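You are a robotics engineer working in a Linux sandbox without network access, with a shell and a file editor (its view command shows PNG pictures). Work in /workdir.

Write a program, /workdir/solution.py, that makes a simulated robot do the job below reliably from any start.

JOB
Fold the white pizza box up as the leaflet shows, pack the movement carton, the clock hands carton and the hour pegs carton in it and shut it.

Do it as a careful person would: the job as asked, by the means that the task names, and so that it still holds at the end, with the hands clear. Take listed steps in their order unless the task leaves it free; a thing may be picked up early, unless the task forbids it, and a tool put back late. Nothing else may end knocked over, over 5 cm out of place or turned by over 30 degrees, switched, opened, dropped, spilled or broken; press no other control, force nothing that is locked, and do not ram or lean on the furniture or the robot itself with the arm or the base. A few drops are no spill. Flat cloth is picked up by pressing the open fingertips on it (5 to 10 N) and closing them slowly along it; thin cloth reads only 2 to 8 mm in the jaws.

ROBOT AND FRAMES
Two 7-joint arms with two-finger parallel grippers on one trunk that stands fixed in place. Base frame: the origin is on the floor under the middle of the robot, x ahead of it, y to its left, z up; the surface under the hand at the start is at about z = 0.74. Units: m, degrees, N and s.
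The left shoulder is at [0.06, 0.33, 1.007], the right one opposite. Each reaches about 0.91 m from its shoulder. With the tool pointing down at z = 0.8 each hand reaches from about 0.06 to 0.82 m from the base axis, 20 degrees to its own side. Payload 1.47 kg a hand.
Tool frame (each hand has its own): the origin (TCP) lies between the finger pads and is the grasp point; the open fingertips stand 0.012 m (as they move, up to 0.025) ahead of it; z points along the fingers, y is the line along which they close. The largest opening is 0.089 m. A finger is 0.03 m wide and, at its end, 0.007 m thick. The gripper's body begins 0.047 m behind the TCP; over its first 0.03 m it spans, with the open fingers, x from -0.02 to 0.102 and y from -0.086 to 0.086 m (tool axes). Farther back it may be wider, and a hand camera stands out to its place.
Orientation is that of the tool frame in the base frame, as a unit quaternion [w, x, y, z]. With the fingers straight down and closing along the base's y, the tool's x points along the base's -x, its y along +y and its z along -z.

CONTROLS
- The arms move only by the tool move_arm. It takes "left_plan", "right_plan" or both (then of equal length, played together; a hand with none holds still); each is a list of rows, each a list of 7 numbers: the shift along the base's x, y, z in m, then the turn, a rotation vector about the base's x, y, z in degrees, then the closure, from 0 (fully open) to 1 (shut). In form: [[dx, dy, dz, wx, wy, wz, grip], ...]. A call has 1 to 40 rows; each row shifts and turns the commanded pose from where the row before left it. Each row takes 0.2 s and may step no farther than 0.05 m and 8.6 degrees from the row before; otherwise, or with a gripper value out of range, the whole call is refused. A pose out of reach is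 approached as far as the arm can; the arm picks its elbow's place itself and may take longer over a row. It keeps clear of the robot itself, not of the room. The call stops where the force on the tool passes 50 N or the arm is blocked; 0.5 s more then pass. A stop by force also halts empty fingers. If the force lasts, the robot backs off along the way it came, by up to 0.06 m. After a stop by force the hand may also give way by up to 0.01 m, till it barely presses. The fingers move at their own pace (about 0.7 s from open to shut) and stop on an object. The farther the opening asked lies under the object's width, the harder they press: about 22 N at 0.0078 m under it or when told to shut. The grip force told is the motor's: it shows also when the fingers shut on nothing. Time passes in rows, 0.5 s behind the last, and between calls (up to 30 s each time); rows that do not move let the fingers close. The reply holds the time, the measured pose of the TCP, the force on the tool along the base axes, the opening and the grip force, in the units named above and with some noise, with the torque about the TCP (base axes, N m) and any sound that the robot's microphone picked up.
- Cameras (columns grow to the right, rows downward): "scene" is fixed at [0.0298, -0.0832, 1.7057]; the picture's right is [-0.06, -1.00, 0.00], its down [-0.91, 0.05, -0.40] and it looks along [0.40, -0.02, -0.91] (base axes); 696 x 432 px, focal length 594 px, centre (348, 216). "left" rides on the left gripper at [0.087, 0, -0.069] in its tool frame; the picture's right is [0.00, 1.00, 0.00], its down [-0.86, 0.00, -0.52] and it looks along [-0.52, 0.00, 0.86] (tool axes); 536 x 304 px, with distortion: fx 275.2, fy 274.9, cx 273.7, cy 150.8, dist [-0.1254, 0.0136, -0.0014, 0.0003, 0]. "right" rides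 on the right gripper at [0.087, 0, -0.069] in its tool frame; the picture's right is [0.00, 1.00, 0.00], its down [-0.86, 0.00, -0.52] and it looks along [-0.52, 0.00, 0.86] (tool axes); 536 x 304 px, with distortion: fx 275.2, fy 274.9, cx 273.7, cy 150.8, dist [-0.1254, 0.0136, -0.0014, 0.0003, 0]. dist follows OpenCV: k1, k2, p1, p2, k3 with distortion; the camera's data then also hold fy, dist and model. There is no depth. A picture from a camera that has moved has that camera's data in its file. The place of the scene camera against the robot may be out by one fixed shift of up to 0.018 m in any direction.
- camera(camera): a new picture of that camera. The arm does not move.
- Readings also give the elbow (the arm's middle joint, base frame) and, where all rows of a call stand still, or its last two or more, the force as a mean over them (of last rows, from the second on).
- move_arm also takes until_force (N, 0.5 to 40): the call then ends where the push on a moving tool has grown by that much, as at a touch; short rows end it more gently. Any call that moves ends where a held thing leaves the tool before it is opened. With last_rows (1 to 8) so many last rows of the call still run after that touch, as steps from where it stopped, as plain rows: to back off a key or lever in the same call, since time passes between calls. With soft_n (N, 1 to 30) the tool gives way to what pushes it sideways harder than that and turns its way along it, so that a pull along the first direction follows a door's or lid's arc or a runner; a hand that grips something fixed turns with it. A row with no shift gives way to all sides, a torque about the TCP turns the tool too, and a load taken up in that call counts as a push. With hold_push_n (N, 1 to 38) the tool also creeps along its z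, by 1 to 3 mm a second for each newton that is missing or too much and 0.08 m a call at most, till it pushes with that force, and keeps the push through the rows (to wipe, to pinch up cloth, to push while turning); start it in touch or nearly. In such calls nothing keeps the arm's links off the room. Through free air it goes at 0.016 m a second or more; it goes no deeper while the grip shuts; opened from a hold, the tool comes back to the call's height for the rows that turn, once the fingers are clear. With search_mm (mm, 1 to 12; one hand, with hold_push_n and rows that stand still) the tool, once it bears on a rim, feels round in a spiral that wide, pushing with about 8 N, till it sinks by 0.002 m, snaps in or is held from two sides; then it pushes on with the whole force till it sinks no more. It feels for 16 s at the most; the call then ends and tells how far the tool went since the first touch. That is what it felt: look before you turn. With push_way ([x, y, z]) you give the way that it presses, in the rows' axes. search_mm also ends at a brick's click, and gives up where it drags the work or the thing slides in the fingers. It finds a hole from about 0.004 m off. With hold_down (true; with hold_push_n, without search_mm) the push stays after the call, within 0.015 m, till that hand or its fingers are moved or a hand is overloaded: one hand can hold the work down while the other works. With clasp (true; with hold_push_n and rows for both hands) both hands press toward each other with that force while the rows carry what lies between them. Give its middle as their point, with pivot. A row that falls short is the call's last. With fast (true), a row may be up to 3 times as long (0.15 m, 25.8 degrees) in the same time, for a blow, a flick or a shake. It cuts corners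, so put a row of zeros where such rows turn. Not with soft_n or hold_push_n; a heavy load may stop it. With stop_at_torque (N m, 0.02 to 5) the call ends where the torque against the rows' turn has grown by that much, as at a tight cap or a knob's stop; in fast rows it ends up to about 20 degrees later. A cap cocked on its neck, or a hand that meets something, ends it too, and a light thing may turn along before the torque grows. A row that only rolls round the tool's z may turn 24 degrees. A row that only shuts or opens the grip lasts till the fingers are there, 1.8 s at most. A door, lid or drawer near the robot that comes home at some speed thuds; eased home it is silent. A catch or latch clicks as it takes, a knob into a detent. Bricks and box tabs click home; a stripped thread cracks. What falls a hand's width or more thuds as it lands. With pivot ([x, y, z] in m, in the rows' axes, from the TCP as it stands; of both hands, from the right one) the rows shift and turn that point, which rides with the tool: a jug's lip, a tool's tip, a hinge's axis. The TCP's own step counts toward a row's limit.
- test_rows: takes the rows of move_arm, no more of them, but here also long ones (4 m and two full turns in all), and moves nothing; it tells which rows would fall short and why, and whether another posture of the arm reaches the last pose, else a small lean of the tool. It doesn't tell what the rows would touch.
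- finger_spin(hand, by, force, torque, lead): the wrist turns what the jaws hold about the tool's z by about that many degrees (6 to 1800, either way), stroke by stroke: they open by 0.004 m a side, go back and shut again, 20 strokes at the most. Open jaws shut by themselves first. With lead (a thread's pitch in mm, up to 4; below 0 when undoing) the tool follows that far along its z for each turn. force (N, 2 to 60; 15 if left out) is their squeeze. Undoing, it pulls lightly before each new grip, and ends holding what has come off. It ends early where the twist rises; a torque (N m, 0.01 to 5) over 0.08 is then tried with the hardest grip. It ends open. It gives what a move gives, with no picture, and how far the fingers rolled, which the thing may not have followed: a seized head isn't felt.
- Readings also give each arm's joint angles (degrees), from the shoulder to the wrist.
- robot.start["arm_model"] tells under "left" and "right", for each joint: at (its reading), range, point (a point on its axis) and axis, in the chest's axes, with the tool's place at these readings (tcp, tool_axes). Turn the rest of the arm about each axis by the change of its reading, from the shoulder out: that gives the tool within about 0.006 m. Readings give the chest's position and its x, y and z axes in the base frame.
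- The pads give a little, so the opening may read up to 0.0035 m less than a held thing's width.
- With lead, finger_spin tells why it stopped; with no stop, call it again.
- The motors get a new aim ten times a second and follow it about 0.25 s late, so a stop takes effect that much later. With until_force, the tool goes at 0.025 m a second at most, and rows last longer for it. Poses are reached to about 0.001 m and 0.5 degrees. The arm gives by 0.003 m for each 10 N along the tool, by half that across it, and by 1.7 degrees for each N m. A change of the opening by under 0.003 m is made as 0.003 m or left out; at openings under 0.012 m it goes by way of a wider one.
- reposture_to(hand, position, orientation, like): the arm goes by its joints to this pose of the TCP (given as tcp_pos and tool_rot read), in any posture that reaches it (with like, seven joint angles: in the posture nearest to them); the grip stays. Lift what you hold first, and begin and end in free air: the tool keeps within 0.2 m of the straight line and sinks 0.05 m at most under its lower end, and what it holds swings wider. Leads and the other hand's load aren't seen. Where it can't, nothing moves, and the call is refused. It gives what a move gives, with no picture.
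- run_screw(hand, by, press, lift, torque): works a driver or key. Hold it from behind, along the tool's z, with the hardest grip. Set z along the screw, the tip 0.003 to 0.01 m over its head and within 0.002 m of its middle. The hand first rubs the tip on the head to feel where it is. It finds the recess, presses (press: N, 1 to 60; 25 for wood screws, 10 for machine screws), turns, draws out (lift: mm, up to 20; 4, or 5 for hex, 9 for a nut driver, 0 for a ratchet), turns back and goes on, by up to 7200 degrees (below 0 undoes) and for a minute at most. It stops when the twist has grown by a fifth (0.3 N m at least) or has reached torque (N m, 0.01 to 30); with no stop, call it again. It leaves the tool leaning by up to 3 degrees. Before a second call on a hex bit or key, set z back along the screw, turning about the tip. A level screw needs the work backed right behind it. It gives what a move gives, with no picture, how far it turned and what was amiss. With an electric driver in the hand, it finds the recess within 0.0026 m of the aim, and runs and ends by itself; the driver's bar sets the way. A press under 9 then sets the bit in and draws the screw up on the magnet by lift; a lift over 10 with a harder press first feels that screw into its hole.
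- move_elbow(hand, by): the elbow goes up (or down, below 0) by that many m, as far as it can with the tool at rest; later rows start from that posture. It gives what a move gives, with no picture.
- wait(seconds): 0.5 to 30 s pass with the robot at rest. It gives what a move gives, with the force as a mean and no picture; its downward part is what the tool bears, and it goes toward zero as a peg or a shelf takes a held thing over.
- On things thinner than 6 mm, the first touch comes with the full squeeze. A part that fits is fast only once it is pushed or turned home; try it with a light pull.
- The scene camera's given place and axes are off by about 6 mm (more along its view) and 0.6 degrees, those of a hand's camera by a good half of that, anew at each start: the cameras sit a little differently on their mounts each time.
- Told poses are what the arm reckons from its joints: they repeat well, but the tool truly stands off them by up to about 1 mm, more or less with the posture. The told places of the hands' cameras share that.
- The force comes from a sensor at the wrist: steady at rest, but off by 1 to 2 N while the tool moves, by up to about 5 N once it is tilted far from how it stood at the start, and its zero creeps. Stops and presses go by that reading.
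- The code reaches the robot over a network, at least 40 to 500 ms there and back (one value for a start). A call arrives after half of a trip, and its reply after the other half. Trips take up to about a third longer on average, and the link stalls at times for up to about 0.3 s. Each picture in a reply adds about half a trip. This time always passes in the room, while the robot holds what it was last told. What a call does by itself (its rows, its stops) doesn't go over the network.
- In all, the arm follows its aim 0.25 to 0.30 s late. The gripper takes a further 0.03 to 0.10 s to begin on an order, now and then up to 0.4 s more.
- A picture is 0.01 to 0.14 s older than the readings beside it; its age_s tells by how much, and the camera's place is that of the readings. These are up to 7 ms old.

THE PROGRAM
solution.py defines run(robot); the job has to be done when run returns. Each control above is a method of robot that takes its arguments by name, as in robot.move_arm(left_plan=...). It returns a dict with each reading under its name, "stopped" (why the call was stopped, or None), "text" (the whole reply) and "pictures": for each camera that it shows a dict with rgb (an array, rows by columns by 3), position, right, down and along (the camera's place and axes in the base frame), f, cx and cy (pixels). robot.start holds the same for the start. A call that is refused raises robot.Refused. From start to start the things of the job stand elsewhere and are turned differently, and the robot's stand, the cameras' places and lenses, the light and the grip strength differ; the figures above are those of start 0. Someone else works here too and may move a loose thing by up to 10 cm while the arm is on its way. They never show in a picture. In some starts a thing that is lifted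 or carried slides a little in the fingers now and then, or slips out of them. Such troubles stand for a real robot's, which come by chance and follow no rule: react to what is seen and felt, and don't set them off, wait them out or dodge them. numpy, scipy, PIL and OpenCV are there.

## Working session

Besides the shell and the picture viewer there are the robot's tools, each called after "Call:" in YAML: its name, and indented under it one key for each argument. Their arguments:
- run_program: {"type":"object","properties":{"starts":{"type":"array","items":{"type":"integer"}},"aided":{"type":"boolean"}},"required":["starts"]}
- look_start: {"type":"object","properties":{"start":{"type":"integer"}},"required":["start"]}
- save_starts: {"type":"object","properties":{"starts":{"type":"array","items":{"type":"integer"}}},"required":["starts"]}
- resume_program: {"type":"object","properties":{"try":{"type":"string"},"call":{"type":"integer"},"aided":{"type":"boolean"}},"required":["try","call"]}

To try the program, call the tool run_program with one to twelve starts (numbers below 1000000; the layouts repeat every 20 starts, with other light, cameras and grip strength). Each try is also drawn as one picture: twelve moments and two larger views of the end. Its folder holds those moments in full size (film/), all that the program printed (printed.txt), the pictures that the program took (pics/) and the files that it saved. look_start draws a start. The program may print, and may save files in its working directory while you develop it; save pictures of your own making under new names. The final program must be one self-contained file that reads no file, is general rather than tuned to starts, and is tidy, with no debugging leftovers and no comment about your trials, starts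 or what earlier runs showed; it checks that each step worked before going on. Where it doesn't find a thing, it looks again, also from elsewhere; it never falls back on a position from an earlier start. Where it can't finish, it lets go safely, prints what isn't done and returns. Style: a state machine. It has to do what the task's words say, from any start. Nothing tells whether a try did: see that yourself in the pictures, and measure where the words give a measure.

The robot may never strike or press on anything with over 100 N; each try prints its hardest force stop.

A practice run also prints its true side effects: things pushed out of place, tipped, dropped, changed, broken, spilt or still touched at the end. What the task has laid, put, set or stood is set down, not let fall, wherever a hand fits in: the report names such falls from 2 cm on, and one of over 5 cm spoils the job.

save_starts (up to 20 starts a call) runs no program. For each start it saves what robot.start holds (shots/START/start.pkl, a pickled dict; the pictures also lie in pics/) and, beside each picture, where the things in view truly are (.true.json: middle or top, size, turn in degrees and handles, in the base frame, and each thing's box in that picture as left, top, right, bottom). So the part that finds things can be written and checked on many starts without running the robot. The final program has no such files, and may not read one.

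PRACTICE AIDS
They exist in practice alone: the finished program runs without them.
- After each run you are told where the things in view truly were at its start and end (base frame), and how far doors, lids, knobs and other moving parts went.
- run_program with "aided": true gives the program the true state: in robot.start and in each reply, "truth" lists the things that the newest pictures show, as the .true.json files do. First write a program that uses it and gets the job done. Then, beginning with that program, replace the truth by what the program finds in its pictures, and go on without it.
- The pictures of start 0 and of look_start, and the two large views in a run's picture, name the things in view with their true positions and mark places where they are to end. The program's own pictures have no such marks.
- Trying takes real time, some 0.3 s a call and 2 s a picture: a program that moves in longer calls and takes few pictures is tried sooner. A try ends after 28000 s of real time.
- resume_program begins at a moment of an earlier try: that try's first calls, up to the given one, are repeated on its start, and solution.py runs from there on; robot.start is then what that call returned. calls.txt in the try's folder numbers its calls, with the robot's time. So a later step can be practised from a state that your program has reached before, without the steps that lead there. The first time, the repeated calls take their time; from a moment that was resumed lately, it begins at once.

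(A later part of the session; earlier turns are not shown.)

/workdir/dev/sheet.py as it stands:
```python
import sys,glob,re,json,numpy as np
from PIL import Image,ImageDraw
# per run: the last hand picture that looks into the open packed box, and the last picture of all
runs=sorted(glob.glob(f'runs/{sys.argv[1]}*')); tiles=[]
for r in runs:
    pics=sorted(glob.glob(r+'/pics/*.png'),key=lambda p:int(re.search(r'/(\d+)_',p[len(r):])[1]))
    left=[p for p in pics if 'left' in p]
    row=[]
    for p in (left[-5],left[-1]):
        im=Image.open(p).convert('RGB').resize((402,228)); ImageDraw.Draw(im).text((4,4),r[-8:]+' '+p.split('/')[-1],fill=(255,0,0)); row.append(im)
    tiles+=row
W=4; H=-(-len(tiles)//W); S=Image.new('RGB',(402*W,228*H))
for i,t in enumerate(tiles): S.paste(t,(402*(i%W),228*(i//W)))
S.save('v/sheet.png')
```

Call:
run_program:
  starts: [340,341,342,343,344,345,346,347,348,349,356,358]

```text
start 340: the program ran to its end; ended at 1193 s after 636 calls; force stops 0; side effects: none; picture: runs/123_start340/film.png
truly, at the start (base frame, m): white pizza box middle [0.423, -0.136, 0.741], turned -174.0 degrees; movement carton middle [0.559, 0.179, 0.763], turned 100.0 degrees; white pizza box inside top [0.423, -0.138, 0.743], turned -174.0 degrees; clock hands carton middle [0.475, 0.163, 0.76], turned 100.0 degrees; hour pegs carton middle [0.401, 0.15, 0.761], turned 100.0 degrees; white pizza box back wall middle [0.436, -0.252, 0.741], turned to -0.0 degrees (shut 90.0, open 0.0); white pizza box left side middle [0.543, -0.123, 0.741], turned to 0.0 degrees (shut 90.0, open 0.0); box folding leaflet middle [0.672, -0.198, 0.873], turned -84.0 degrees; white pizza box front wall middle [0.41, -0.021, 0.741], turned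 to -0.0 degrees (shut 90.0, open 0.0); white pizza box right side middle [0.303, -0.15, 0.741], turned to 0.0 degrees (shut 90.0, open 0.0); white pizza box left back ear middle [0.556, -0.238, 0.741], turned to 0.0 degrees (shut 90.0, open 0.0); white pizza box wall top middle [0.407, 0.007, 0.741], turned to -0.0 degrees (shut 90.0, open 0.0); white pizza box right back ear middle [0.316, -0.265, 0.741], turned to 0.0 degrees (shut 90.0, open 0.0); white pizza box left front ear middle [0.53, -0.006, 0.741], turned to -0.0 degrees (shut 90.0, open 0.0); order goods board middle [0.48, 0.164, 0.746], turned 100.0 degrees; white pizza box inner wall middle [0.404, 0.034, 0.741], turned to 0.0 degrees (shut 90.0, open 0.0)
truly, at the end (base frame, m): white pizza box middle [0.349, -0.254, 0.741], turned 180.0 degrees; white pizza box back wall middle [0.348, -0.347, 0.766], turned to 87.5 degrees (shut 90.0, open 0.0); white pizza box left back ear middle [0.418, -0.343, 0.766], turned to 89.4 degrees (shut 90.0, open 0.0); green cloth middle [0.482, 0.429, 0.757], its own corners [[0.441, 0.544, 0.741], [0.47, 0.453, 0.74], [0.598, 0.333, 0.741], [0.417, 0.393, 0.741]], 25% lying open; white pizza box lid middle [0.349, -0.261, 0.79], turned to 93.0 degrees (shut 90.0, open 0.0); white pizza box right lid wing middle [0.259, -0.258, 0.771], turned to 95.9 degrees (shut 90.0, open 0.0); white pizza box right side middle [0.252, -0.254, 0.766], turned to 89.8 degrees (shut 90.0, open 0.0); white pizza box left lid wing middle [0.438, -0.258, 0.771], turned to 97.5 degrees (shut 90.0, open 0.0); white pizza box left side middle [0.445, -0.254, 0.766], turned to 89.3 degrees (shut 90.0, open 0.0); white pizza box wall top middle [0.349, -0.165, 0.791], turned to 90.5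 degrees (shut 90.0, open 0.0); white pizza box lid flap middle [0.349, -0.174, 0.769], turned to 86.7 degrees (shut 90.0, open 0.0); white pizza box inner wall middle [0.349, -0.169, 0.766], turned to 88.7 degrees (shut 90.0, open 0.0); white pizza box front wall middle [0.349, -0.162, 0.766], turned to 89.4 degrees (shut 90.0, open 0.0); order goods board middle [0.48, 0.164, 0.746], turned 100.0 degrees
truly, parts that move: white pizza box back wall turns from 90 (shut) to 0 (open) degrees: -0 at the start, -0.4 to 90.5 on the way, 87.5 at the end; white pizza box left side turns from 90 (shut) to 0 (open) degrees: 0 at the start, 0 to 147.7 on the way, 89.3 at the end; white pizza box front wall turns from 90 (shut) to 0 (open) degrees: -0 at the start, -0.1 to 90.6 on the way, 89.4 at the end; white pizza box right side turns from 90 (shut) to 0 (open) degrees: 0 at the start, 0 to 148.5 on the way, 89.8 at the end; white pizza box left back ear turns from 90 (shut) to 0 (open) degrees: 0 at the start, -32.4 to 153.9 on the way, 89.4 at the end; white pizza box wall top turns from 90 (shut) to 0 (open) degrees: -0 at the start, -0 to 96.5 on the way, 90.5 at the end; white pizza box right back ear turns from 90 (shut) to 0 (open) degrees: 0 at the start, -36.5 to 152.8 on the way, 89.4 at the end; white pizza box left front ear turns from 90 (shut) to 0 (open) degrees: -0 at the start, -32.4 to 148.9 on the way, 89.6 at the end
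fold and lock the front wall: the edge slipped off the finger
The box is folded, packed and shut.

start 341: the program ran to its end; ended at 1250 s after 561 calls; force stops 0; side effects: none; picture: runs/123_start341/film.png
truly, at the start (base frame, m): white pizza box middle [0.459, -0.158, 0.741], turned 178.0 degrees; movement carton middle [0.408, 0.162, 0.763], turned -103.0 degrees; white pizza box inside top [0.459, -0.159, 0.743], turned 178.0 degrees; clock hands carton middle [0.491, 0.143, 0.76], turned -103.0 degrees; hour pegs carton middle [0.564, 0.125, 0.761], turned -103.0 degrees; white pizza box left back ear middle [0.577, -0.276, 0.741], turned to 0.0 degrees (shut 90.0, open 0.0); box folding leaflet middle [0.736, -0.289, 0.873], turned -102.0 degrees; white pizza box back wall middle [0.456, -0.274, 0.741], turned to -0.0 degrees (shut 90.0, open 0.0); white pizza box left side middle [0.58, -0.161, 0.741], turned to 0.0 degrees (shut 90.0, open 0.0); white pizza box left lid wing middle [0.564, -0.391, 0.741], turned to 0.0 degrees (shut 90.0, open 0.0); white pizza box lid middle [0.453, -0.385, 0.741], turned to 0.0 degrees (shut 90.0, open 0.0); order goods board middle [0.486, 0.144, 0.746], turned -103.0 degrees; white pizza box right back ear middle [0.335, -0.27, 0.741], turned to 0.0 degrees (shut 90.0, open 0.0); white pizza box left front ear middle [0.583, -0.043, 0.741], turned to -0.0 degrees (shut 90.0, open 0.0); white pizza box right side middle [0.338, -0.154, 0.741], turned to 0.0 degrees (shut 90.0, open 0.0); white pizza box front wall middle [0.462, -0.041, 0.741], turned to -0.0 degrees (shut 90.0, open 0.0)
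truly, at the end (base frame, m): white pizza box middle [0.487, -0.177, 0.741], turned 164.0 degrees; green cloth middle [0.532, 0.429, 0.757], its own corners [[0.491, 0.544, 0.741], [0.52, 0.453, 0.74], [0.648, 0.333, 0.741], [0.467, 0.393, 0.741]], 25% lying open; white pizza box back wall middle [0.461, -0.266, 0.766], turned to 87.5 degrees (shut 90.0, open 0.0); white pizza box left back ear middle [0.528, -0.281, 0.766], turned to 89.4 degrees (shut 90.0, open 0.0); white pizza box lid middle [0.485, -0.184, 0.79], turned to 92.9 degrees (shut 90.0, open 0.0); white pizza box right lid wing middle [0.4, -0.155, 0.771], turned to 97.1 degrees (shut 90.0, open 0.0); white pizza box right side middle [0.395, -0.15, 0.766], turned to 91.5 degrees (shut 90.0, open 0.0); white pizza box left lid wing middle [0.572, -0.206, 0.771], turned to 96.7 degrees (shut 90.0, open 0.0); white pizza box left side middle [0.58, -0.204, 0.766], turned to 89.3 degrees (shut 90.0, open 0.0)
truly, parts that move: white pizza box left back ear turns from 90 (shut) to 0 (open) degrees: 0 at the start, -27.5 to 154.2 on the way, 89.4 at the end; white pizza box back wall turns from 90 (shut) to 0 (open) degrees: -0 at the start, -0.3 to 90.5 on the way, 87.5 at the end; white pizza box left side turns from 90 (shut) to 0 (open) degrees: 0 at the start, 0 to 145.9 on the way, 89.3 at the end; white pizza box left lid wing turns from 90 (shut) to 0 (open) degrees: 0 at the start, 0 to 165.5 on the way, 96.7 at the end; white pizza box lid turns from 90 (shut) to 0 (open) degrees: 0 at the start, 0 to 92.9 on the way, 92.9 at the end; white pizza box right back ear turns from 90 (shut) to 0 (open) degrees: 0 at the start, -33.6 to 152.7 on the way, 89.5 at the end; white pizza box left front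 ear turns from 90 (shut) to 0 (open) degrees: -0 at the start, -27.5 to 147.3 on the way, 89.6 at the end; white pizza box right side turns from 90 (shut) to 0 (open) degrees: 0 at the start, 0 to 147.8 on the way, 91.5 at the end
The box is folded, packed and shut.

start 342: the program ran to its end; ended at 1030 s after 509 calls; force stops 0; side effects: none; picture: runs/123_start342/film.png
truly, at the start (base frame, m): white pizza box middle [0.492, -0.262, 0.741], turned -178.0 degrees; movement carton middle [0.473, 0.001, 0.763], turned 9.0 degrees; white pizza box inside top [0.492, -0.263, 0.743], turned -178.0 degrees; clock hands carton middle [0.459, 0.085, 0.76], turned 9.0 degrees; hour pegs carton middle [0.447, 0.159, 0.761], turned 9.0 degrees; white pizza box right side middle [0.371, -0.266, 0.741], turned to 0.0 degrees (shut 90.0, open 0.0); order goods board middle [0.46, 0.08, 0.746], turned 9.0 degrees; white pizza box back wall middle [0.496, -0.378, 0.741], turned to -0.0 degrees (shut 90.0, open 0.0); white pizza box right back ear middle [0.375, -0.381, 0.741], turned to 0.0 degrees (shut 90.0, open 0.0); white pizza box front wall middle [0.488, -0.145, 0.741], turned to -0.0 degrees (shut 90.0, open 0.0); white pizza box right front ear middle [0.367, -0.148, 0.741], turned to -0.0 degrees (shut 90.0, open 0.0); white pizza box wall top middle [0.487, -0.118, 0.741], turned to -0.0 degrees (shut 90.0, open 0.0); white pizza box left side middle [0.613, -0.258, 0.741], turned to 0.0 degrees (shut 90.0, open 0.0); white pizza box inner wall middle [0.486, -0.09, 0.741], turned to 0.0 degrees (shut 90.0, open 0.0); white pizza box left back ear middle [0.617, -0.373, 0.741], turned to 0.0 degrees (shut 90.0, open 0.0); white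 pizza box left front ear middle [0.609, -0.14, 0.741], turned to -0.0 degrees (shut 90.0, open 0.0)
truly, at the end (base frame, m): white pizza box middle [0.403, -0.23, 0.741], turned -180.0 degrees; white pizza box back wall middle [0.403, -0.323, 0.766], turned to 87.5 degrees (shut 90.0, open 0.0); white pizza box left back ear middle [0.472, -0.319, 0.766], turned to 89.4 degrees (shut 90.0, open 0.0); white pizza box lid middle [0.403, -0.237, 0.79], turned to 92.9 degrees (shut 90.0, open 0.0); white pizza box right side middle [0.306, -0.23, 0.766], turned to 89.8 degrees (shut 90.0, open 0.0); white pizza box left lid wing middle [0.492, -0.234, 0.771], turned to 97.0 degrees (shut 90.0, open 0.0); green cloth middle [0.582, 0.329, 0.757], its own corners [[0.541, 0.444, 0.741], [0.57, 0.353, 0.74], [0.698, 0.233, 0.741], [0.517, 0.293, 0.741]], 25% lying open; white pizza box left side middle [0.499, -0.23, 0.766], turned to 89.9 degrees (shut 90.0, open 0.0); white pizza box wall top middle [0.402, -0.142, 0.79], turned to 91.1 degrees (shut 90.0, open 0.0); white pizza box lid flap middle [0.402, -0.15, 0.769], turned to 86.7 degrees (shut 90.0, open 0.0); white pizza box inner wall middle [0.402, -0.145, 0.766], turned to 88.1 degrees (shut 90.0, open 0.0); white pizza box front wall middle [0.402, -0.138, 0.766], turned to 89.4 degrees (shut 90.0, open 0.0)
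truly, parts that move: white pizza box right side turns from 90 (shut) to 0 (open) degrees: 0 at the start, 0 to 147.7 on the way, 89.8 at the end; white pizza box back wall turns from 90 (shut) to 0 (open) degrees: -0 at the start, -0 to 90.5 on the way, 87.5 at the end; white pizza box right back ear turns from 90 (shut) to 0 (open) degrees: 0 at the start, -33.2 to 150.5 on the way, 89.4 at the end; white pizza box front wall turns from 90 (shut) to 0 (open) degrees: -0 at the start, -0 to 90.6 on the way, 89.4 at the end; white pizza box right front ear turns from 90 (shut) to 0 (open) degrees: -0 at the start, -33.2 to 150.2 on the way, 89.6 at the end; white pizza box wall top turns from 90 (shut) to 0 (open) degrees: -0 at the start, -0 to 97.2 on the way, 91.1 at the end; white pizza box left side turns from 90 (shut) to 0 (open) degrees: 0 at the start, 0 to 150.8 on the way, 89.9 at the end; white pizza box inner wall turns from 90 (shut) to 0 (open) degrees: 0 at the start, 0 to 111.3 on the way, 88.1 at the end
The box is folded, packed and shut.

start 343: the program ran to its end; ended at 1208 s after 516 calls; force stops 0; side effects: none; picture: runs/123_start343/film.png
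truly, at the start (base frame, m): white pizza box middle [0.421, -0.148, 0.741], turned 178.0 degrees; movement carton middle [0.546, 0.197, 0.763], turned 92.0 degrees; white pizza box inside top [0.421, -0.149, 0.743], turned 178.0 degrees; clock hands carton middle [0.461, 0.194, 0.76], turned 92.0 degrees; hour pegs carton middle [0.386, 0.191, 0.761], turned 92.0 degrees; order goods board middle [0.466, 0.194, 0.746], turned 92.0 degrees; white pizza box inner wall middle [0.427, 0.024, 0.741], turned to 0.0 degrees (shut 90.0, open 0.0); white pizza box back wall middle [0.417, -0.264, 0.741], turned to -0.0 degrees (shut 90.0, open 0.0); white pizza box wall top middle [0.426, -0.004, 0.741], turned to -0.0 degrees (shut 90.0, open 0.0); green cloth middle [0.482, 0.479, 0.757], its own corners [[0.441, 0.594, 0.741], [0.47, 0.503, 0.74], [0.598, 0.383, 0.741], [0.417, 0.443, 0.741]], 25% lying open; white pizza box right side middle [0.3, -0.144, 0.741], turned to 0.0 degrees (shut 90.0, open 0.0); white pizza box left side middle [0.542, -0.152, 0.741], turned to 0.0 degrees (shut 90.0, open 0.0); white pizza box right back ear middle [0.296, -0.259, 0.741], turned to 0.0 degrees (shut 90.0, open 0.0); white pizza box left back ear middle [0.538, -0.267, 0.741], turned to 0.0 degrees (shut 90.0, open 0.0); white pizza box front wall middle [0.425, -0.031, 0.741], turned to -0.0 degrees (shut 90.0, open 0.0); white pizza box left front ear middle [0.546, -0.034, 0.741], turned to -0.0 degrees (shut 90.0, open 0.0)
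truly, at the end (base frame, m): white pizza box middle [0.379, -0.237, 0.741], turned -173.0 degrees; green cloth middle [0.482, 0.479, 0.757], its own corners [[0.441, 0.594, 0.741], [0.47, 0.503, 0.74], [0.598, 0.383, 0.741], [0.417, 0.443, 0.741]], 25% lying open; white pizza box back wall middle [0.391, -0.329, 0.766], turned to 87.5 degrees (shut 90.0, open 0.0); white pizza box left back ear middle [0.459, -0.316, 0.766], turned to 89.4 degrees (shut 90.0, open 0.0); white pizza box lid middle [0.38, -0.244, 0.79], turned to 93.1 degrees (shut 90.0, open 0.0); white pizza box right side middle [0.283, -0.249, 0.766], turned to 89.4 degrees (shut 90.0, open 0.0); white pizza box left lid wing middle [0.469, -0.23, 0.771], turned to 97.9 degrees (shut 90.0, open 0.0); white pizza box left side middle [0.475, -0.225, 0.766], turned to 89.3 degrees (shut 90.0, open 0.0); white pizza box wall top middle [0.369, -0.149, 0.79], turned to 91.0 degrees (shut 90.0, open 0.0); white pizza box lid flap middle [0.37, -0.157, 0.769], turned to 86.6 degrees (shut 90.0, open 0.0); order goods board middle [0.466, 0.194, 0.746], turned 92.0 degrees; white pizza box inner wall middle [0.369, -0.153, 0.766], turned to 88.2 degrees (shut 90.0, open 0.0); white pizza box front wall middle [0.368, -0.146, 0.766], turned to 89.4 degrees (shut 90.0, open 0.0)
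truly, parts that move: white pizza box inner wall turns from 90 (shut) to 0 (open) degrees: 0 at the start, 0 to 108.7 on the way, 88.2 at the end; white pizza box back wall turns from 90 (shut) to 0 (open) degrees: -0 at the start, -0.4 to 90.5 on the way, 87.5 at the end; white pizza box wall top turns from 90 (shut) to 0 (open) degrees: -0 at the start, -0 to 96.8 on the way, 91 at the end; white pizza box right side turns from 90 (shut) to 0 (open) degrees: 0 at the start, 0 to 146.2 on the way, 89.4 at the end; white pizza box left side turns from 90 (shut) to 0 (open) degrees: 0 at the start, 0 to 146.1 on the way, 89.3 at the end; white pizza box right back ear turns from 90 (shut) to 0 (open) degrees: 0 at the start, -27.9 to 154.2 on the way, 89.4 at the end; white pizza box left back ear turns from 90 (shut) to 0 (open) degrees: 0 at the start, -27.9 to 155.1 on the way, 89.4 at the end; white pizza box front wall turns from 90 (shut) to 0 (open) degrees: -0 at the start, -0 to 90.8 on the way, 89.4 at the end
The box is folded, packed and shut.

start 344: the program ran to its end; ended at 1213 s after 562 calls; force stops 0; side effects: none; picture: runs/123_start344/film.png
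truly, at the start (base frame, m): white pizza box middle [0.416, -0.17, 0.741], turned 173.0 degrees; movement carton middle [0.553, 0.101, 0.763], turned 83.0 degrees; white pizza box inside top [0.416, -0.171, 0.743], turned 173.0 degrees; clock hands carton middle [0.469, 0.112, 0.76], turned 83.0 degrees; hour pegs carton middle [0.394, 0.121, 0.761], turned 83.0 degrees; white pizza box left back ear middle [0.521, -0.3, 0.741], turned to 0.0 degrees (shut 90.0, open 0.0); box folding leaflet middle [0.696, -0.288, 0.873], turned -87.0 degrees; white pizza box back wall middle [0.401, -0.285, 0.741], turned to -0.0 degrees (shut 90.0, open 0.0); white pizza box left lid wing middle [0.497, -0.412, 0.741], turned to 0.0 degrees (shut 90.0, open 0.0); white pizza box left side middle [0.536, -0.185, 0.741], turned to 0.0 degrees (shut 90.0, open 0.0); white pizza box lid middle [0.387, -0.395, 0.741], turned to 0.0 degrees (shut 90.0, open 0.0); order goods board middle [0.474, 0.111, 0.746], turned 83.0 degrees; white pizza box right back ear middle [0.281, -0.269, 0.741], turned to 0.0 degrees (shut 90.0, open 0.0); white pizza box right lid wing middle [0.277, -0.384, 0.741], turned to 0.0 degrees (shut 90.0, open 0.0); white pizza box lid flap middle [0.374, -0.501, 0.741], turned to 0.0 degrees (shut 90.0, open 0.0); white pizza box inner wall middle [0.438, 0.001, 0.741], turned to 0.0 degrees (shut 90.0, open 0.0)
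truly, at the end (base frame, m): white pizza box middle [0.351, -0.259, 0.741], turned 180.0 degrees; white pizza box back wall middle [0.351, -0.352, 0.766], turned to 87.5 degrees (shut 90.0, open 0.0); white pizza box left back ear middle [0.42, -0.348, 0.766], turned to 89.4 degrees (shut 90.0, open 0.0); white pizza box lid middle [0.351, -0.266, 0.79], turned to 92.8 degrees (shut 90.0, open 0.0); white pizza box right lid wing middle [0.261, -0.263, 0.771], turned to 95.4 degrees (shut 90.0, open 0.0); white pizza box right side middle [0.254, -0.259, 0.766], turned to 89.7 degrees (shut 90.0, open 0.0); white pizza box left lid wing middle [0.44, -0.263, 0.771], turned to 97.5 degrees (shut 90.0, open 0.0); white pizza box left side middle [0.448, -0.259, 0.766], turned to 89.4 degrees (shut 90.0, open 0.0); white pizza box wall top middle [0.351, -0.171, 0.79], turned to 92.0 degrees (shut 90.0, open 0.0); white pizza box lid flap middle [0.351, -0.179, 0.769], turned to 86.8 degrees (shut 90.0, open 0.0); white pizza box inner wall middle [0.351, -0.175, 0.766], turned to 87.2 degrees (shut 90.0, open 0.0); white pizza box front wall middle [0.351, -0.167, 0.766], turned to 89.4 degrees (shut 90.0, open 0.0); box folding leaflet middle [0.696, -0.288, 0.873], turned -87.0 degrees
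truly, parts that move: white pizza box left back ear turns from 90 (shut) to 0 (open) degrees: 0 at the start, -25.4 to 153.2 on the way, 89.4 at the end; white pizza box back wall turns from 90 (shut) to 0 (open) degrees: -0 at the start, -0.3 to 90.5 on the way, 87.5 at the end; white pizza box left lid wing turns from 90 (shut) to 0 (open) degrees: 0 at the start, 0 to 167.2 on the way, 97.5 at the end; white pizza box left side turns from 90 (shut) to 0 (open) degrees: 0 at the start, 0 to 145.1 on the way, 89.4 at the end; white pizza box lid turns from 90 (shut) to 0 (open) degrees: 0 at the start, -0.2 to 92.8 on the way, 92.8 at the end; white pizza box right back ear turns from 90 (shut) to 0 (open) degrees: 0 at the start, -26.6 to 152.6 on the way, 89.4 at the end; white pizza box right lid wing turns from 90 (shut) to 0 (open) degrees: 0 at the start, 0 to 164 on the way, 95.4 at the end; white pizza box lid flap turns from 90 (shut) to 0 (open) degrees: 0 at the start, 0 to 102.1 on the way, 86.8 at the end
The box is folded, packed and shut.

start 345: the program ran to its end; ended at 1037 s after 562 calls; force stops 0; side effects: none; picture: runs/123_start345/film.png
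truly, at the start (base frame, m): white pizza box middle [0.43, -0.136, 0.741], turned 153.0 degrees; movement carton middle [0.353, 0.182, 0.763], turned -95.0 degrees; white pizza box inside top [0.429, -0.138, 0.743], turned 153.0 degrees; clock hands carton middle [0.437, 0.175, 0.76], turned -95.0 degrees; hour pegs carton middle [0.512, 0.168, 0.761], turned -95.0 degrees; order goods board middle [0.432, 0.175, 0.746], turned -95.0 degrees; white pizza box right side middle [0.322, -0.081, 0.741], turned to 0.0 degrees (shut 90.0, open 0.0); green cloth middle [0.532, 0.479, 0.757], its own corners [[0.491, 0.594, 0.741], [0.52, 0.503, 0.74], [0.648, 0.383, 0.741], [0.467, 0.443, 0.741]], 25% lying open; white pizza box inner wall middle [0.508, 0.016, 0.741], turned to 0.0 degrees (shut 90.0, open 0.0); white pizza box right front ear middle [0.376, 0.023, 0.741], turned to -0.0 degrees (shut 90.0, open 0.0); white pizza box back wall middle [0.376, -0.24, 0.741], turned to -0.0 degrees (shut 90.0, open 0.0); white pizza box right back ear middle [0.269, -0.184, 0.741], turned to 0.0 degrees (shut 90.0, open 0.0); white pizza box front wall middle [0.483, -0.033, 0.741], turned to -0.0 degrees (shut 90.0, open 0.0); white pizza box wall top middle [0.495, -0.008, 0.741], turned to -0.0 degrees (shut 90.0, open 0.0); white pizza box left side middle [0.537, -0.192, 0.741], turned to 0.0 degrees (shut 90.0, open 0.0); white pizza box left back ear middle [0.484, -0.295, 0.741], turned to 0.0 degrees (shut 90.0, open 0.0)
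truly, at the end (base frame, m): white pizza box middle [0.459, -0.134, 0.741], turned 179.0 degrees; green cloth middle [0.532, 0.479, 0.757], its own corners [[0.491, 0.594, 0.741], [0.52, 0.503, 0.74], [0.648, 0.383, 0.741], [0.467, 0.443, 0.741]], 25% lying open; white pizza box back wall middle [0.457, -0.226, 0.766], turned to 87.4 degrees (shut 90.0, open 0.0); white pizza box left back ear middle [0.526, -0.224, 0.766], turned to 89.4 degrees (shut 90.0, open 0.0); order goods board middle [0.432, 0.175, 0.746], turned -95.0 degrees; white pizza box right lid wing middle [0.369, -0.136, 0.772], turned to 97.0 degrees (shut 90.0, open 0.0); white pizza box lid middle [0.459, -0.141, 0.791], turned to 92.5 degrees (shut 90.0, open 0.0); white pizza box right side middle [0.362, -0.132, 0.766], turned to 89.6 degrees (shut 90.0, open 0.0)
truly, parts that move: white pizza box right side turns from 90 (shut) to 0 (open) degrees: 0 at the start, 0 to 154.8 on the way, 89.6 at the end; white pizza box inner wall turns from 90 (shut) to 0 (open) degrees: 0 at the start, 0 to 111.1 on the way, 87.5 at the end; white pizza box right front ear turns from 90 (shut) to 0 (open) degrees: -0 at the start, -59.9 to 153.7 on the way, 89.6 at the end; white pizza box back wall turns from 90 (shut) to 0 (open) degrees: -0 at the start, -0.4 to 90.5 on the way, 87.4 at the end; white pizza box right back ear turns from 90 (shut) to 0 (open) degrees: 0 at the start, -59.8 to 153.1 on the way, 89.4 at the end; white pizza box front wall turns from 90 (shut) to 0 (open) degrees: -0 at the start, -0 to 90.6 on the way, 89.4 at the end; white pizza box wall top turns from 90 (shut) to 0 (open) degrees: -0 at the start, -0 to 97 on the way, 91.7 at the end; white pizza box left side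 turns from 90 (shut) to 0 (open) degrees: 0 at the start, 0 to 146.8 on the way, 89.7 at the end
The box is folded, packed and shut.

start 346: the program ran to its end; ended at 1135 s after 545 calls; force stops 0; side effects: none; picture: runs/123_start346/film.png
truly, at the start (base frame, m): white pizza box middle [0.524, -0.078, 0.741], turned -174.0 degrees; movement carton middle [0.453, 0.223, 0.763], turned -88.0 degrees; white pizza box inside top [0.524, -0.08, 0.743], turned -174.0 degrees; clock hands carton middle [0.538, 0.225, 0.76], turned -88.0 degrees; hour pegs carton middle [0.613, 0.228, 0.761], turned -88.0 degrees; white pizza box right side middle [0.403, -0.091, 0.741], turned to 0.0 degrees (shut 90.0, open 0.0); white pizza box right back ear middle [0.416, -0.206, 0.741], turned to 0.0 degrees (shut 90.0, open 0.0); white pizza box back wall middle [0.536, -0.194, 0.741], turned to -0.0 degrees (shut 90.0, open 0.0); white pizza box right front ear middle [0.391, 0.026, 0.741], turned to -0.0 degrees (shut 90.0, open 0.0); white pizza box front wall middle [0.512, 0.037, 0.741], turned to -0.0 degrees (shut 90.0, open 0.0); white pizza box wall top middle [0.509, 0.065, 0.741], turned to -0.0 degrees (shut 90.0, open 0.0); order goods board middle [0.533, 0.225, 0.746], turned -88.0 degrees; white pizza box inner wall middle [0.506, 0.092, 0.741], turned to 0.0 degrees (shut 90.0, open 0.0); white pizza box left side middle [0.644, -0.065, 0.741], turned to 0.0 degrees (shut 90.0, open 0.0); white pizza box left back ear middle [0.656, -0.181, 0.741], turned to 0.0 degrees (shut 90.0, open 0.0); white pizza box right lid wing middle [0.438, -0.319, 0.741], turned to 0.0 degrees (shut 90.0, open 0.0)
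truly, at the end (base frame, m): white pizza box middle [0.488, -0.087, 0.741], turned -172.0 degrees; green cloth middle [0.632, 0.53, 0.757], its own corners [[0.591, 0.644, 0.741], [0.62, 0.553, 0.74], [0.748, 0.433, 0.741], [0.567, 0.493, 0.741]], 25% lying open; order goods board middle [0.533, 0.225, 0.746], turned -88.0 degrees; white pizza box back wall middle [0.501, -0.179, 0.766], turned to 87.4 degrees (shut 90.0, open 0.0)
truly, parts that move: white pizza box right side turns from 90 (shut) to 0 (open) degrees: 0 at the start, 0 to 148.3 on the way, 89.5 at the end; white pizza box right back ear turns from 90 (shut) to 0 (open) degrees: 0 at the start, -35.9 to 155.1 on the way, 89.4 at the end; white pizza box back wall turns from 90 (shut) to 0 (open) degrees: -0 at the start, -0.1 to 90.5 on the way, 87.4 at the end; white pizza box right front ear turns from 90 (shut) to 0 (open) degrees: -0 at the start, -36 to 151.1 on the way, 89.6 at the end; white pizza box front wall turns from 90 (shut) to 0 (open) degrees: -0 at the start, -0 to 90.5 on the way, 89.4 at the end; white pizza box wall top turns from 90 (shut) to 0 (open) degrees: -0 at the start, -0 to 97.2 on the way, 92.3 at the end; white pizza box inner wall turns from 90 (shut) to 0 (open) degrees: 0 at the start, 0 to 109.6 on the way, 86.8 at the end; white pizza box left side turns from 90 (shut) to 0 (open) degrees: 0 at the start, 0 to 144.3 on the way, 89.5 at the end
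pack the first carton: stopped in row 8 (left hand): the held thing left the tool; the commanded pose is now the measured one
pack the first carton: the fingers missed the movement carton
The box is folded, packed and shut.

start 347: the program ran to its end; ended at 1149 s after 523 calls; force stops 0; side effects: none; picture: runs/123_start347/film.png
truly, at the start (base frame, m): white pizza box middle [0.448, -0.137, 0.741], turned -171.0 degrees; movement carton middle [0.524, 0.165, 0.763], turned 72.0 degrees; white pizza box inside top [0.448, -0.139, 0.743], turned -171.0 degrees; clock hands carton middle [0.444, 0.191, 0.76], turned 72.0 degrees; hour pegs carton middle [0.372, 0.215, 0.761], turned 72.0 degrees; white pizza box front wall middle [0.431, -0.022, 0.741], turned to -0.0 degrees (shut 90.0, open 0.0); white pizza box wall top middle [0.426, 0.005, 0.741], turned to -0.0 degrees (shut 90.0, open 0.0); white pizza box left side middle [0.568, -0.119, 0.741], turned to 0.0 degrees (shut 90.0, open 0.0); white pizza box right side middle [0.328, -0.155, 0.741], turned to 0.0 degrees (shut 90.0, open 0.0); order goods board middle [0.448, 0.19, 0.746], turned 72.0 degrees; white pizza box back wall middle [0.466, -0.252, 0.741], turned to -0.0 degrees (shut 90.0, open 0.0); white pizza box inner wall middle [0.422, 0.032, 0.741], turned to -0.0 degrees (shut 90.0, open 0.0); white pizza box left front ear middle [0.55, -0.003, 0.741], turned to -0.0 degrees (shut 90.0, open 0.0); white pizza box right front ear middle [0.311, -0.039, 0.741], turned to -0.0 degrees (shut 90.0, open 0.0); white pizza box left back ear middle [0.585, -0.234, 0.741], turned to 0.0 degrees (shut 90.0, open 0.0); white pizza box right back ear middle [0.346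, -0.27, 0.741], turned to 0.0 degrees (shut 90.0, open 0.0)
truly, at the end (base frame, m): white pizza box middle [0.476, -0.137, 0.741], turned 178.0 degrees; green cloth middle [0.532, 0.479, 0.757], its own corners [[0.491, 0.594, 0.741], [0.52, 0.502, 0.74], [0.648, 0.383, 0.741], [0.468, 0.442, 0.741]], 25% lying open; white pizza box back wall middle [0.473, -0.23, 0.766], turned to 87.4 degrees (shut 90.0, open 0.0); order goods board middle [0.448, 0.19, 0.746], turned 72.0 degrees; white pizza box left back ear middle [0.542, -0.228, 0.766], turned to 89.4 degrees (shut 90.0, open 0.0); white pizza box right lid wing middle [0.386, -0.138, 0.772], turned to 96.0 degrees (shut 90.0, open 0.0); white pizza box right side middle [0.379, -0.134, 0.766], turned to 89.2 degrees (shut 90.0, open 0.0); white pizza box lid middle [0.476, -0.144, 0.791], turned to 92.5 degrees (shut 90.0, open 0.0)
truly, parts that move: white pizza box front wall turns from 90 (shut) to 0 (open) degrees: -0 at the start, -0 to 90.8 on the way, 89.4 at the end; white pizza box wall top turns from 90 (shut) to 0 (open) degrees: -0 at the start, -0 to 96.9 on the way, 90.6 at the end; white pizza box left side turns from 90 (shut) to 0 (open) degrees: 0 at the start, 0 to 146.5 on the way, 89.2 at the end; white pizza box right side turns from 90 (shut) to 0 (open) degrees: 0 at the start, 0 to 146.5 on the way, 89.2 at the end; white pizza box back wall turns from 90 (shut) to 0 (open) degrees: -0 at the start, -0.2 to 90.5 on the way, 87.4 at the end; white pizza box inner wall turns from 90 (shut) to 0 (open) degrees: -0 at the start, -0 to 110.3 on the way, 88.6 at the end; white pizza box left front ear turns from 90 (shut) to 0 (open) degrees: -0 at the start, -27.9 to 149.1 on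 the way, 89.6 at the end; white pizza box right front ear turns from 90 (shut) to 0 (open) degrees: -0 at the start, -27.9 to 147.9 on the way, 89.6 at the end
The box is folded, packed and shut.

start 348: the program ran to its end; ended at 1003 s after 465 calls; force stops 0; side effects: none; picture: runs/123_start348/film.png
truly, at the start (base frame, m): white pizza box middle [0.497, -0.108, 0.741], turned 175.0 degrees; movement carton middle [0.471, 0.251, 0.763], turned -89.0 degrees; white pizza box inside top [0.497, -0.109, 0.743], turned 175.0 degrees; clock hands carton middle [0.556, 0.252, 0.76], turned -89.0 degrees; hour pegs carton middle [0.631, 0.253, 0.761], turned -89.0 degrees; white pizza box right side middle [0.377, -0.097, 0.741], turned to 0.0 degrees (shut 90.0, open 0.0); white pizza box back wall middle [0.487, -0.223, 0.741], turned to -0.0 degrees (shut 90.0, open 0.0); white pizza box right back ear middle [0.367, -0.212, 0.741], turned to 0.0 degrees (shut 90.0, open 0.0); white pizza box front wall middle [0.507, 0.008, 0.741], turned to -0.0 degrees (shut 90.0, open 0.0); white pizza box right front ear middle [0.387, 0.02, 0.741], turned to -0.0 degrees (shut 90.0, open 0.0); white pizza box wall top middle [0.51, 0.036, 0.741], turned to -0.0 degrees (shut 90.0, open 0.0); white pizza box left side middle [0.618, -0.118, 0.741], turned to 0.0 degrees (shut 90.0, open 0.0); white pizza box inner wall middle [0.512, 0.063, 0.741], turned to 0.0 degrees (shut 90.0, open 0.0); white pizza box left back ear middle [0.608, -0.233, 0.741], turned to 0.0 degrees (shut 90.0, open 0.0); white pizza box left front ear middle [0.628, -0.001, 0.741], turned to -0.0 degrees (shut 90.0, open 0.0); white pizza box lid middle [0.478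, -0.334, 0.741], turned to 0.0 degrees (shut 90.0, open 0.0)
truly, at the end (base frame, m): white pizza box middle [0.478, -0.093, 0.741], turned -172.0 degrees; green cloth middle [0.582, 0.479, 0.757], its own corners [[0.541, 0.594, 0.741], [0.57, 0.502, 0.74], [0.698, 0.383, 0.741], [0.518, 0.442, 0.741]], 25% lying open; white pizza box right back ear middle [0.421, -0.189, 0.766], turned to 89.4 degrees (shut 90.0, open 0.0); order goods board middle [0.551, 0.252, 0.746], turned -89.0 degrees; white pizza box back wall middle [0.49, -0.185, 0.766], turned to 87.4 degrees (shut 90.0, open 0.0)
truly, parts that move: white pizza box right side turns from 90 (shut) to 0 (open) degrees: 0 at the start, 0 to 148.8 on the way, 89.2 at the end; white pizza box back wall turns from 90 (shut) to 0 (open) degrees: -0 at the start, -0.1 to 90.5 on the way, 87.4 at the end; white pizza box right back ear turns from 90 (shut) to 0 (open) degrees: 0 at the start, -37.5 to 151.7 on the way, 89.4 at the end; white pizza box front wall turns from 90 (shut) to 0 (open) degrees: -0 at the start, -0 to 90.5 on the way, 89.4 at the end; white pizza box right front ear turns from 90 (shut) to 0 (open) degrees: -0 at the start, -37.6 to 149.8 on the way, 89.6 at the end; white pizza box wall top turns from 90 (shut) to 0 (open) degrees: -0 at the start, -0 to 94.6 on the way, 90.3 at the end; white pizza box left side turns from 90 (shut) to 0 (open) degrees: 0 at the start, 0 to 144.7 on the way, 90.2 at the end; white pizza box inner wall turns from 90 (shut) to 0 (open) degrees: 0 at the start, 0 to 108.4 on the way, 88.8 at the end
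The box is folded, packed and shut.

start 349: the program ran to its end; ended at 957 s after 505 calls; force stops 0; side effects: none; picture: runs/123_start349/film.png
truly, at the start (base frame, m): white pizza box middle [0.546, -0.247, 0.741], turned 152.0 degrees; movement carton middle [0.65, 0.045, 0.763], turned 78.0 degrees; white pizza box inside top [0.545, -0.249, 0.743], turned 152.0 degrees; clock hands carton middle [0.567, 0.063, 0.76], turned 78.0 degrees; hour pegs carton middle [0.494, 0.078, 0.761], turned 78.0 degrees; white pizza box right side middle [0.439, -0.19, 0.741], turned to 0.0 degrees (shut 90.0, open 0.0); order goods board middle [0.572, 0.062, 0.746], turned 78.0 degrees; white pizza box right back ear middle [0.384, -0.292, 0.741], turned to 0.0 degrees (shut 90.0, open 0.0); white pizza box right front ear middle [0.495, -0.087, 0.741], turned to -0.0 degrees (shut 90.0, open 0.0); white pizza box back wall middle [0.491, -0.35, 0.741], turned to -0.0 degrees (shut 90.0, open 0.0); white pizza box front wall middle [0.601, -0.145, 0.741], turned to -0.0 degrees (shut 90.0, open 0.0); green cloth middle [0.632, 0.33, 0.757], its own corners [[0.591, 0.444, 0.741], [0.62, 0.353, 0.74], [0.748, 0.233, 0.741], [0.567, 0.293, 0.741]], 25% lying open; white pizza box right lid wing middle [0.339, -0.398, 0.741], turned to 0.0 degrees (shut 90.0, open 0.0); white pizza box wall top middle [0.614, -0.121, 0.741], turned to -0.0 degrees (shut 90.0, open 0.0); white pizza box inner wall middle [0.627, -0.096, 0.741], turned to 0.0 degrees (shut 90.0, open 0.0); white pizza box lid middle [0.438, -0.447, 0.741], turned to -0.0 degrees (shut 90.0, open 0.0)
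truly, at the end (base frame, m): white pizza box middle [0.448, -0.171, 0.741], turned -172.0 degrees; white pizza box inside top [0.448, -0.173, 0.743], turned -172.0 degrees; white pizza box back wall middle [0.46, -0.263, 0.766], turned to 87.5 degrees (shut 90.0, open 0.0); white pizza box right lid wing middle [0.359, -0.187, 0.771], turned to 97.4 degrees (shut 90.0, open 0.0); white pizza box right side middle [0.352, -0.184, 0.766], turned to 89.9 degrees (shut 90.0, open 0.0); white pizza box left back ear middle [0.528, -0.25, 0.766], turned to 89.4 degrees (shut 90.0, open 0.0); white pizza box lid middle [0.448, -0.178, 0.79], turned to 93.1 degrees (shut 90.0, open 0.0); green cloth middle [0.632, 0.33, 0.757], its own corners [[0.591, 0.444, 0.741], [0.62, 0.353, 0.74], [0.748, 0.233, 0.741], [0.567, 0.293, 0.741]], 25% lying open; white pizza box left lid wing middle [0.537, -0.163, 0.771], turned to 95.8 degrees (shut 90.0, open 0.0)
truly, parts that move: white pizza box right side turns from 90 (shut) to 0 (open) degrees: 0 at the start, 0 to 150.9 on the way, 89.9 at the end; white pizza box right back ear turns from 90 (shut) to 0 (open) degrees: 0 at the start, -45.4 to 153.8 on the way, 89.4 at the end; white pizza box right front ear turns from 90 (shut) to 0 (open) degrees: -0 at the start, -45.4 to 151.8 on the way, 89.6 at the end; white pizza box back wall turns from 90 (shut) to 0 (open) degrees: -0 at the start, -0.3 to 90.5 on the way, 87.5 at the end; white pizza box front wall turns from 90 (shut) to 0 (open) degrees: -0 at the start, -0 to 90.6 on the way, 89.4 at the end; white pizza box right lid wing turns from 90 (shut) to 0 (open) degrees: 0 at the start, 0 to 167.9 on the way, 97.4 at the end; white pizza box wall top turns from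 90 (shut) to 0 (open) degrees: -0 at the start, -0 to 96.9 on the way, 94.6 at the end; white pizza box inner wall turns from 90 (shut) to 0 (open) degrees: 0 at the start, 0 to 110.1 on the way, 84.5 at the end
The box is folded, packed and shut.

start 356: the program ran to its end; ended at 1099 s after 528 calls; force stops 0; side effects: none; picture: runs/123_start356/film.png
truly, at the start (base frame, m): white pizza box middle [0.485, -0.228, 0.741], turned 163.0 degrees; movement carton middle [0.592, 0.081, 0.763], turned 86.0 degrees; white pizza box inside top [0.484, -0.23, 0.743], turned 163.0 degrees; clock hands carton middle [0.508, 0.088, 0.76], turned 86.0 degrees; hour pegs carton middle [0.433, 0.093, 0.761], turned 86.0 degrees; order goods board middle [0.513, 0.087, 0.746], turned 86.0 degrees; green cloth middle [0.582, 0.379, 0.757], its own corners [[0.541, 0.494, 0.741], [0.57, 0.403, 0.74], [0.698, 0.283, 0.741], [0.517, 0.343, 0.741]], 25% lying open; white pizza box back wall middle [0.451, -0.34, 0.741], turned to -0.0 degrees (shut 90.0, open 0.0); white pizza box left back ear middle [0.567, -0.374, 0.741], turned to 0.0 degrees (shut 90.0, open 0.0); white pizza box left side middle [0.601, -0.264, 0.741], turned to 0.0 degrees (shut 90.0, open 0.0); white pizza box right back ear middle [0.335, -0.304, 0.741], turned to 0.0 degrees (shut 90.0, open 0.0); white pizza box lid middle [0.418, -0.446, 0.741], turned to 0.0 degrees (shut 90.0, open 0.0); white pizza box right side middle [0.369, -0.193, 0.741], turned to 0.0 degrees (shut 90.0, open 0.0); white pizza box left lid wing middle [0.524, -0.481, 0.741], turned to 0.0 degrees (shut 90.0, open 0.0); white pizza box front wall middle [0.518, -0.117, 0.741], turned to -0.0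 degrees (shut 90.0, open 0.0); white pizza box left front ear middle [0.635, -0.151, 0.741], turned to -0.0 degrees (shut 90.0, open 0.0)
truly, at the end (base frame, m): white pizza box back wall middle [0.477, -0.267, 0.766], turned to 87.5 degrees (shut 90.0, open 0.0); green cloth middle [0.582, 0.379, 0.757], its own corners [[0.541, 0.494, 0.741], [0.57, 0.403, 0.74], [0.698, 0.283, 0.741], [0.517, 0.343, 0.741]], 25% lying open; white pizza box left back ear middle [0.546, -0.273, 0.766], turned to 89.4 degrees (shut 90.0, open 0.0); white pizza box right lid wing middle [0.402, -0.166, 0.771], turned to 96.9 degrees (shut 90.0, open 0.0); white pizza box lid middle [0.49, -0.182, 0.79], turned to 92.9 degrees (shut 90.0, open 0.0); white pizza box right side middle [0.396, -0.161, 0.766], turned to 90.9 degrees (shut 90.0, open 0.0)
truly, parts that move: white pizza box back wall turns from 90 (shut) to 0 (open) degrees: -0 at the start, -0.4 to 90.5 on the way, 87.5 at the end; white pizza box left back ear turns from 90 (shut) to 0 (open) degrees: 0 at the start, -27.7 to 151.4 on the way, 89.4 at the end; white pizza box left side turns from 90 (shut) to 0 (open) degrees: 0 at the start, 0 to 145.9 on the way, 89.3 at the end; white pizza box right back ear turns from 90 (shut) to 0 (open) degrees: 0 at the start, -31.4 to 152.5 on the way, 89.5 at the end; white pizza box lid turns from 90 (shut) to 0 (open) degrees: 0 at the start, 0 to 92.9 on the way, 92.9 at the end; white pizza box right side turns from 90 (shut) to 0 (open) degrees: 0 at the start, 0 to 147.5 on the way, 90.9 at the end; white pizza box left lid wing turns from 90 (shut) to 0 (open) degrees: 0 at the start, 0 to 166.9 on the way, 97 at the end; white pizza box front wall turns from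 90 (shut) to 0 (open) degrees: -0 at the start, -0 to 90.7 on the way, 89.4 at the end
The box is folded, packed and shut.

start 358: the program ran to its end; ended at 1062 s after 541 calls; force stops 0; side effects: none; picture: runs/123_start358/film.png
truly, at the start (base frame, m): white pizza box middle [0.429, -0.141, 0.741], turned 177.0 degrees; movement carton middle [0.358, 0.19, 0.763], turned -90.0 degrees; white pizza box inside top [0.429, -0.143, 0.743], turned 177.0 degrees; clock hands carton middle [0.443, 0.19, 0.76], turned -90.0 degrees; hour pegs carton middle [0.518, 0.19, 0.761], turned -90.0 degrees; order goods board middle [0.438, 0.19, 0.746], turned -90.0 degrees; white pizza box inner wall middle [0.438, 0.03, 0.741], turned to 0.0 degrees (shut 90.0, open 0.0); white pizza box right side middle [0.308, -0.135, 0.741], turned to 0.0 degrees (shut 90.0, open 0.0); white pizza box front wall middle [0.435, -0.025, 0.741], turned to -0.0 degrees (shut 90.0, open 0.0); white pizza box right front ear middle [0.314, -0.018, 0.741], turned to -0.0 degrees (shut 90.0, open 0.0); green cloth middle [0.532, 0.479, 0.757], its own corners [[0.491, 0.594, 0.741], [0.52, 0.502, 0.74], [0.648, 0.383, 0.741], [0.468, 0.442, 0.741]], 25% lying open; white pizza box wall top middle [0.437, 0.003, 0.741], turned to -0.0 degrees (shut 90.0, open 0.0); white pizza box back wall middle [0.423, -0.257, 0.741], turned to -0.0 degrees (shut 90.0, open 0.0); white pizza box right back ear middle [0.302, -0.251, 0.741], turned to 0.0 degrees (shut 90.0, open 0.0); white pizza box left side middle [0.55, -0.148, 0.741], turned to 0.0 degrees (shut 90.0, open 0.0); white pizza box left front ear middle [0.556, -0.03, 0.741], turned to -0.0 degrees (shut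 90.0, open 0.0)
truly, at the end (base frame, m): white pizza box back wall middle [0.436, -0.244, 0.766], turned to 87.4 degrees (shut 90.0, open 0.0); white pizza box left back ear middle [0.505, -0.25, 0.766], turned to 89.4 degrees (shut 90.0, open 0.0); order goods board middle [0.438, 0.19, 0.746], turned -90.0 degrees; white pizza box lid middle [0.449, -0.159, 0.79], turned to 92.7 degrees (shut 90.0, open 0.0); white pizza box right lid wing middle [0.361, -0.142, 0.771], turned to 94.9 degrees (shut 90.0, open 0.0); white pizza box right side middle [0.355, -0.137, 0.766], turned to 89.5 degrees (shut 90.0, open 0.0); white pizza box left lid wing middle [0.539, -0.17, 0.771], turned to 94.5 degrees (shut 90.0, open 0.0)
truly, parts that move: white pizza box inner wall turns from 90 (shut) to 0 (open) degrees: 0 at the start, 0 to 110 on the way, 86.7 at the end; white pizza box right side turns from 90 (shut) to 0 (open) degrees: 0 at the start, 0 to 151.9 on the way, 89.5 at the end; white pizza box front wall turns from 90 (shut) to 0 (open) degrees: -0 at the start, -0 to 90.5 on the way, 89.4 at the end; white pizza box right front ear turns from 90 (shut) to 0 (open) degrees: -0 at the start, -50 to 150.5 on the way, 89.6 at the end; white pizza box wall top turns from 90 (shut) to 0 (open) degrees: -0 at the start, -0 to 97.2 on the way, 92.4 at the end; white pizza box back wall turns from 90 (shut) to 0 (open) degrees: -0 at the start, -0.2 to 90.5 on the way, 87.4 at the end; white pizza box right back ear turns from 90 (shut) to 0 (open) degrees: 0 at the start, -49.9 to 151.9 on the way, 89.4 at the end; white pizza box left side turns from 90 (shut) to 0 (open) degrees: 0 at the start, 0 to 146.1 on the way, 89.7 at the end
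The box is folded, packed and shut.
```

```bash
cd /workdir; python3 dev/sheet.py 123; cmp solution.py keep/solution_123.py && echo same
```

```text
same
```

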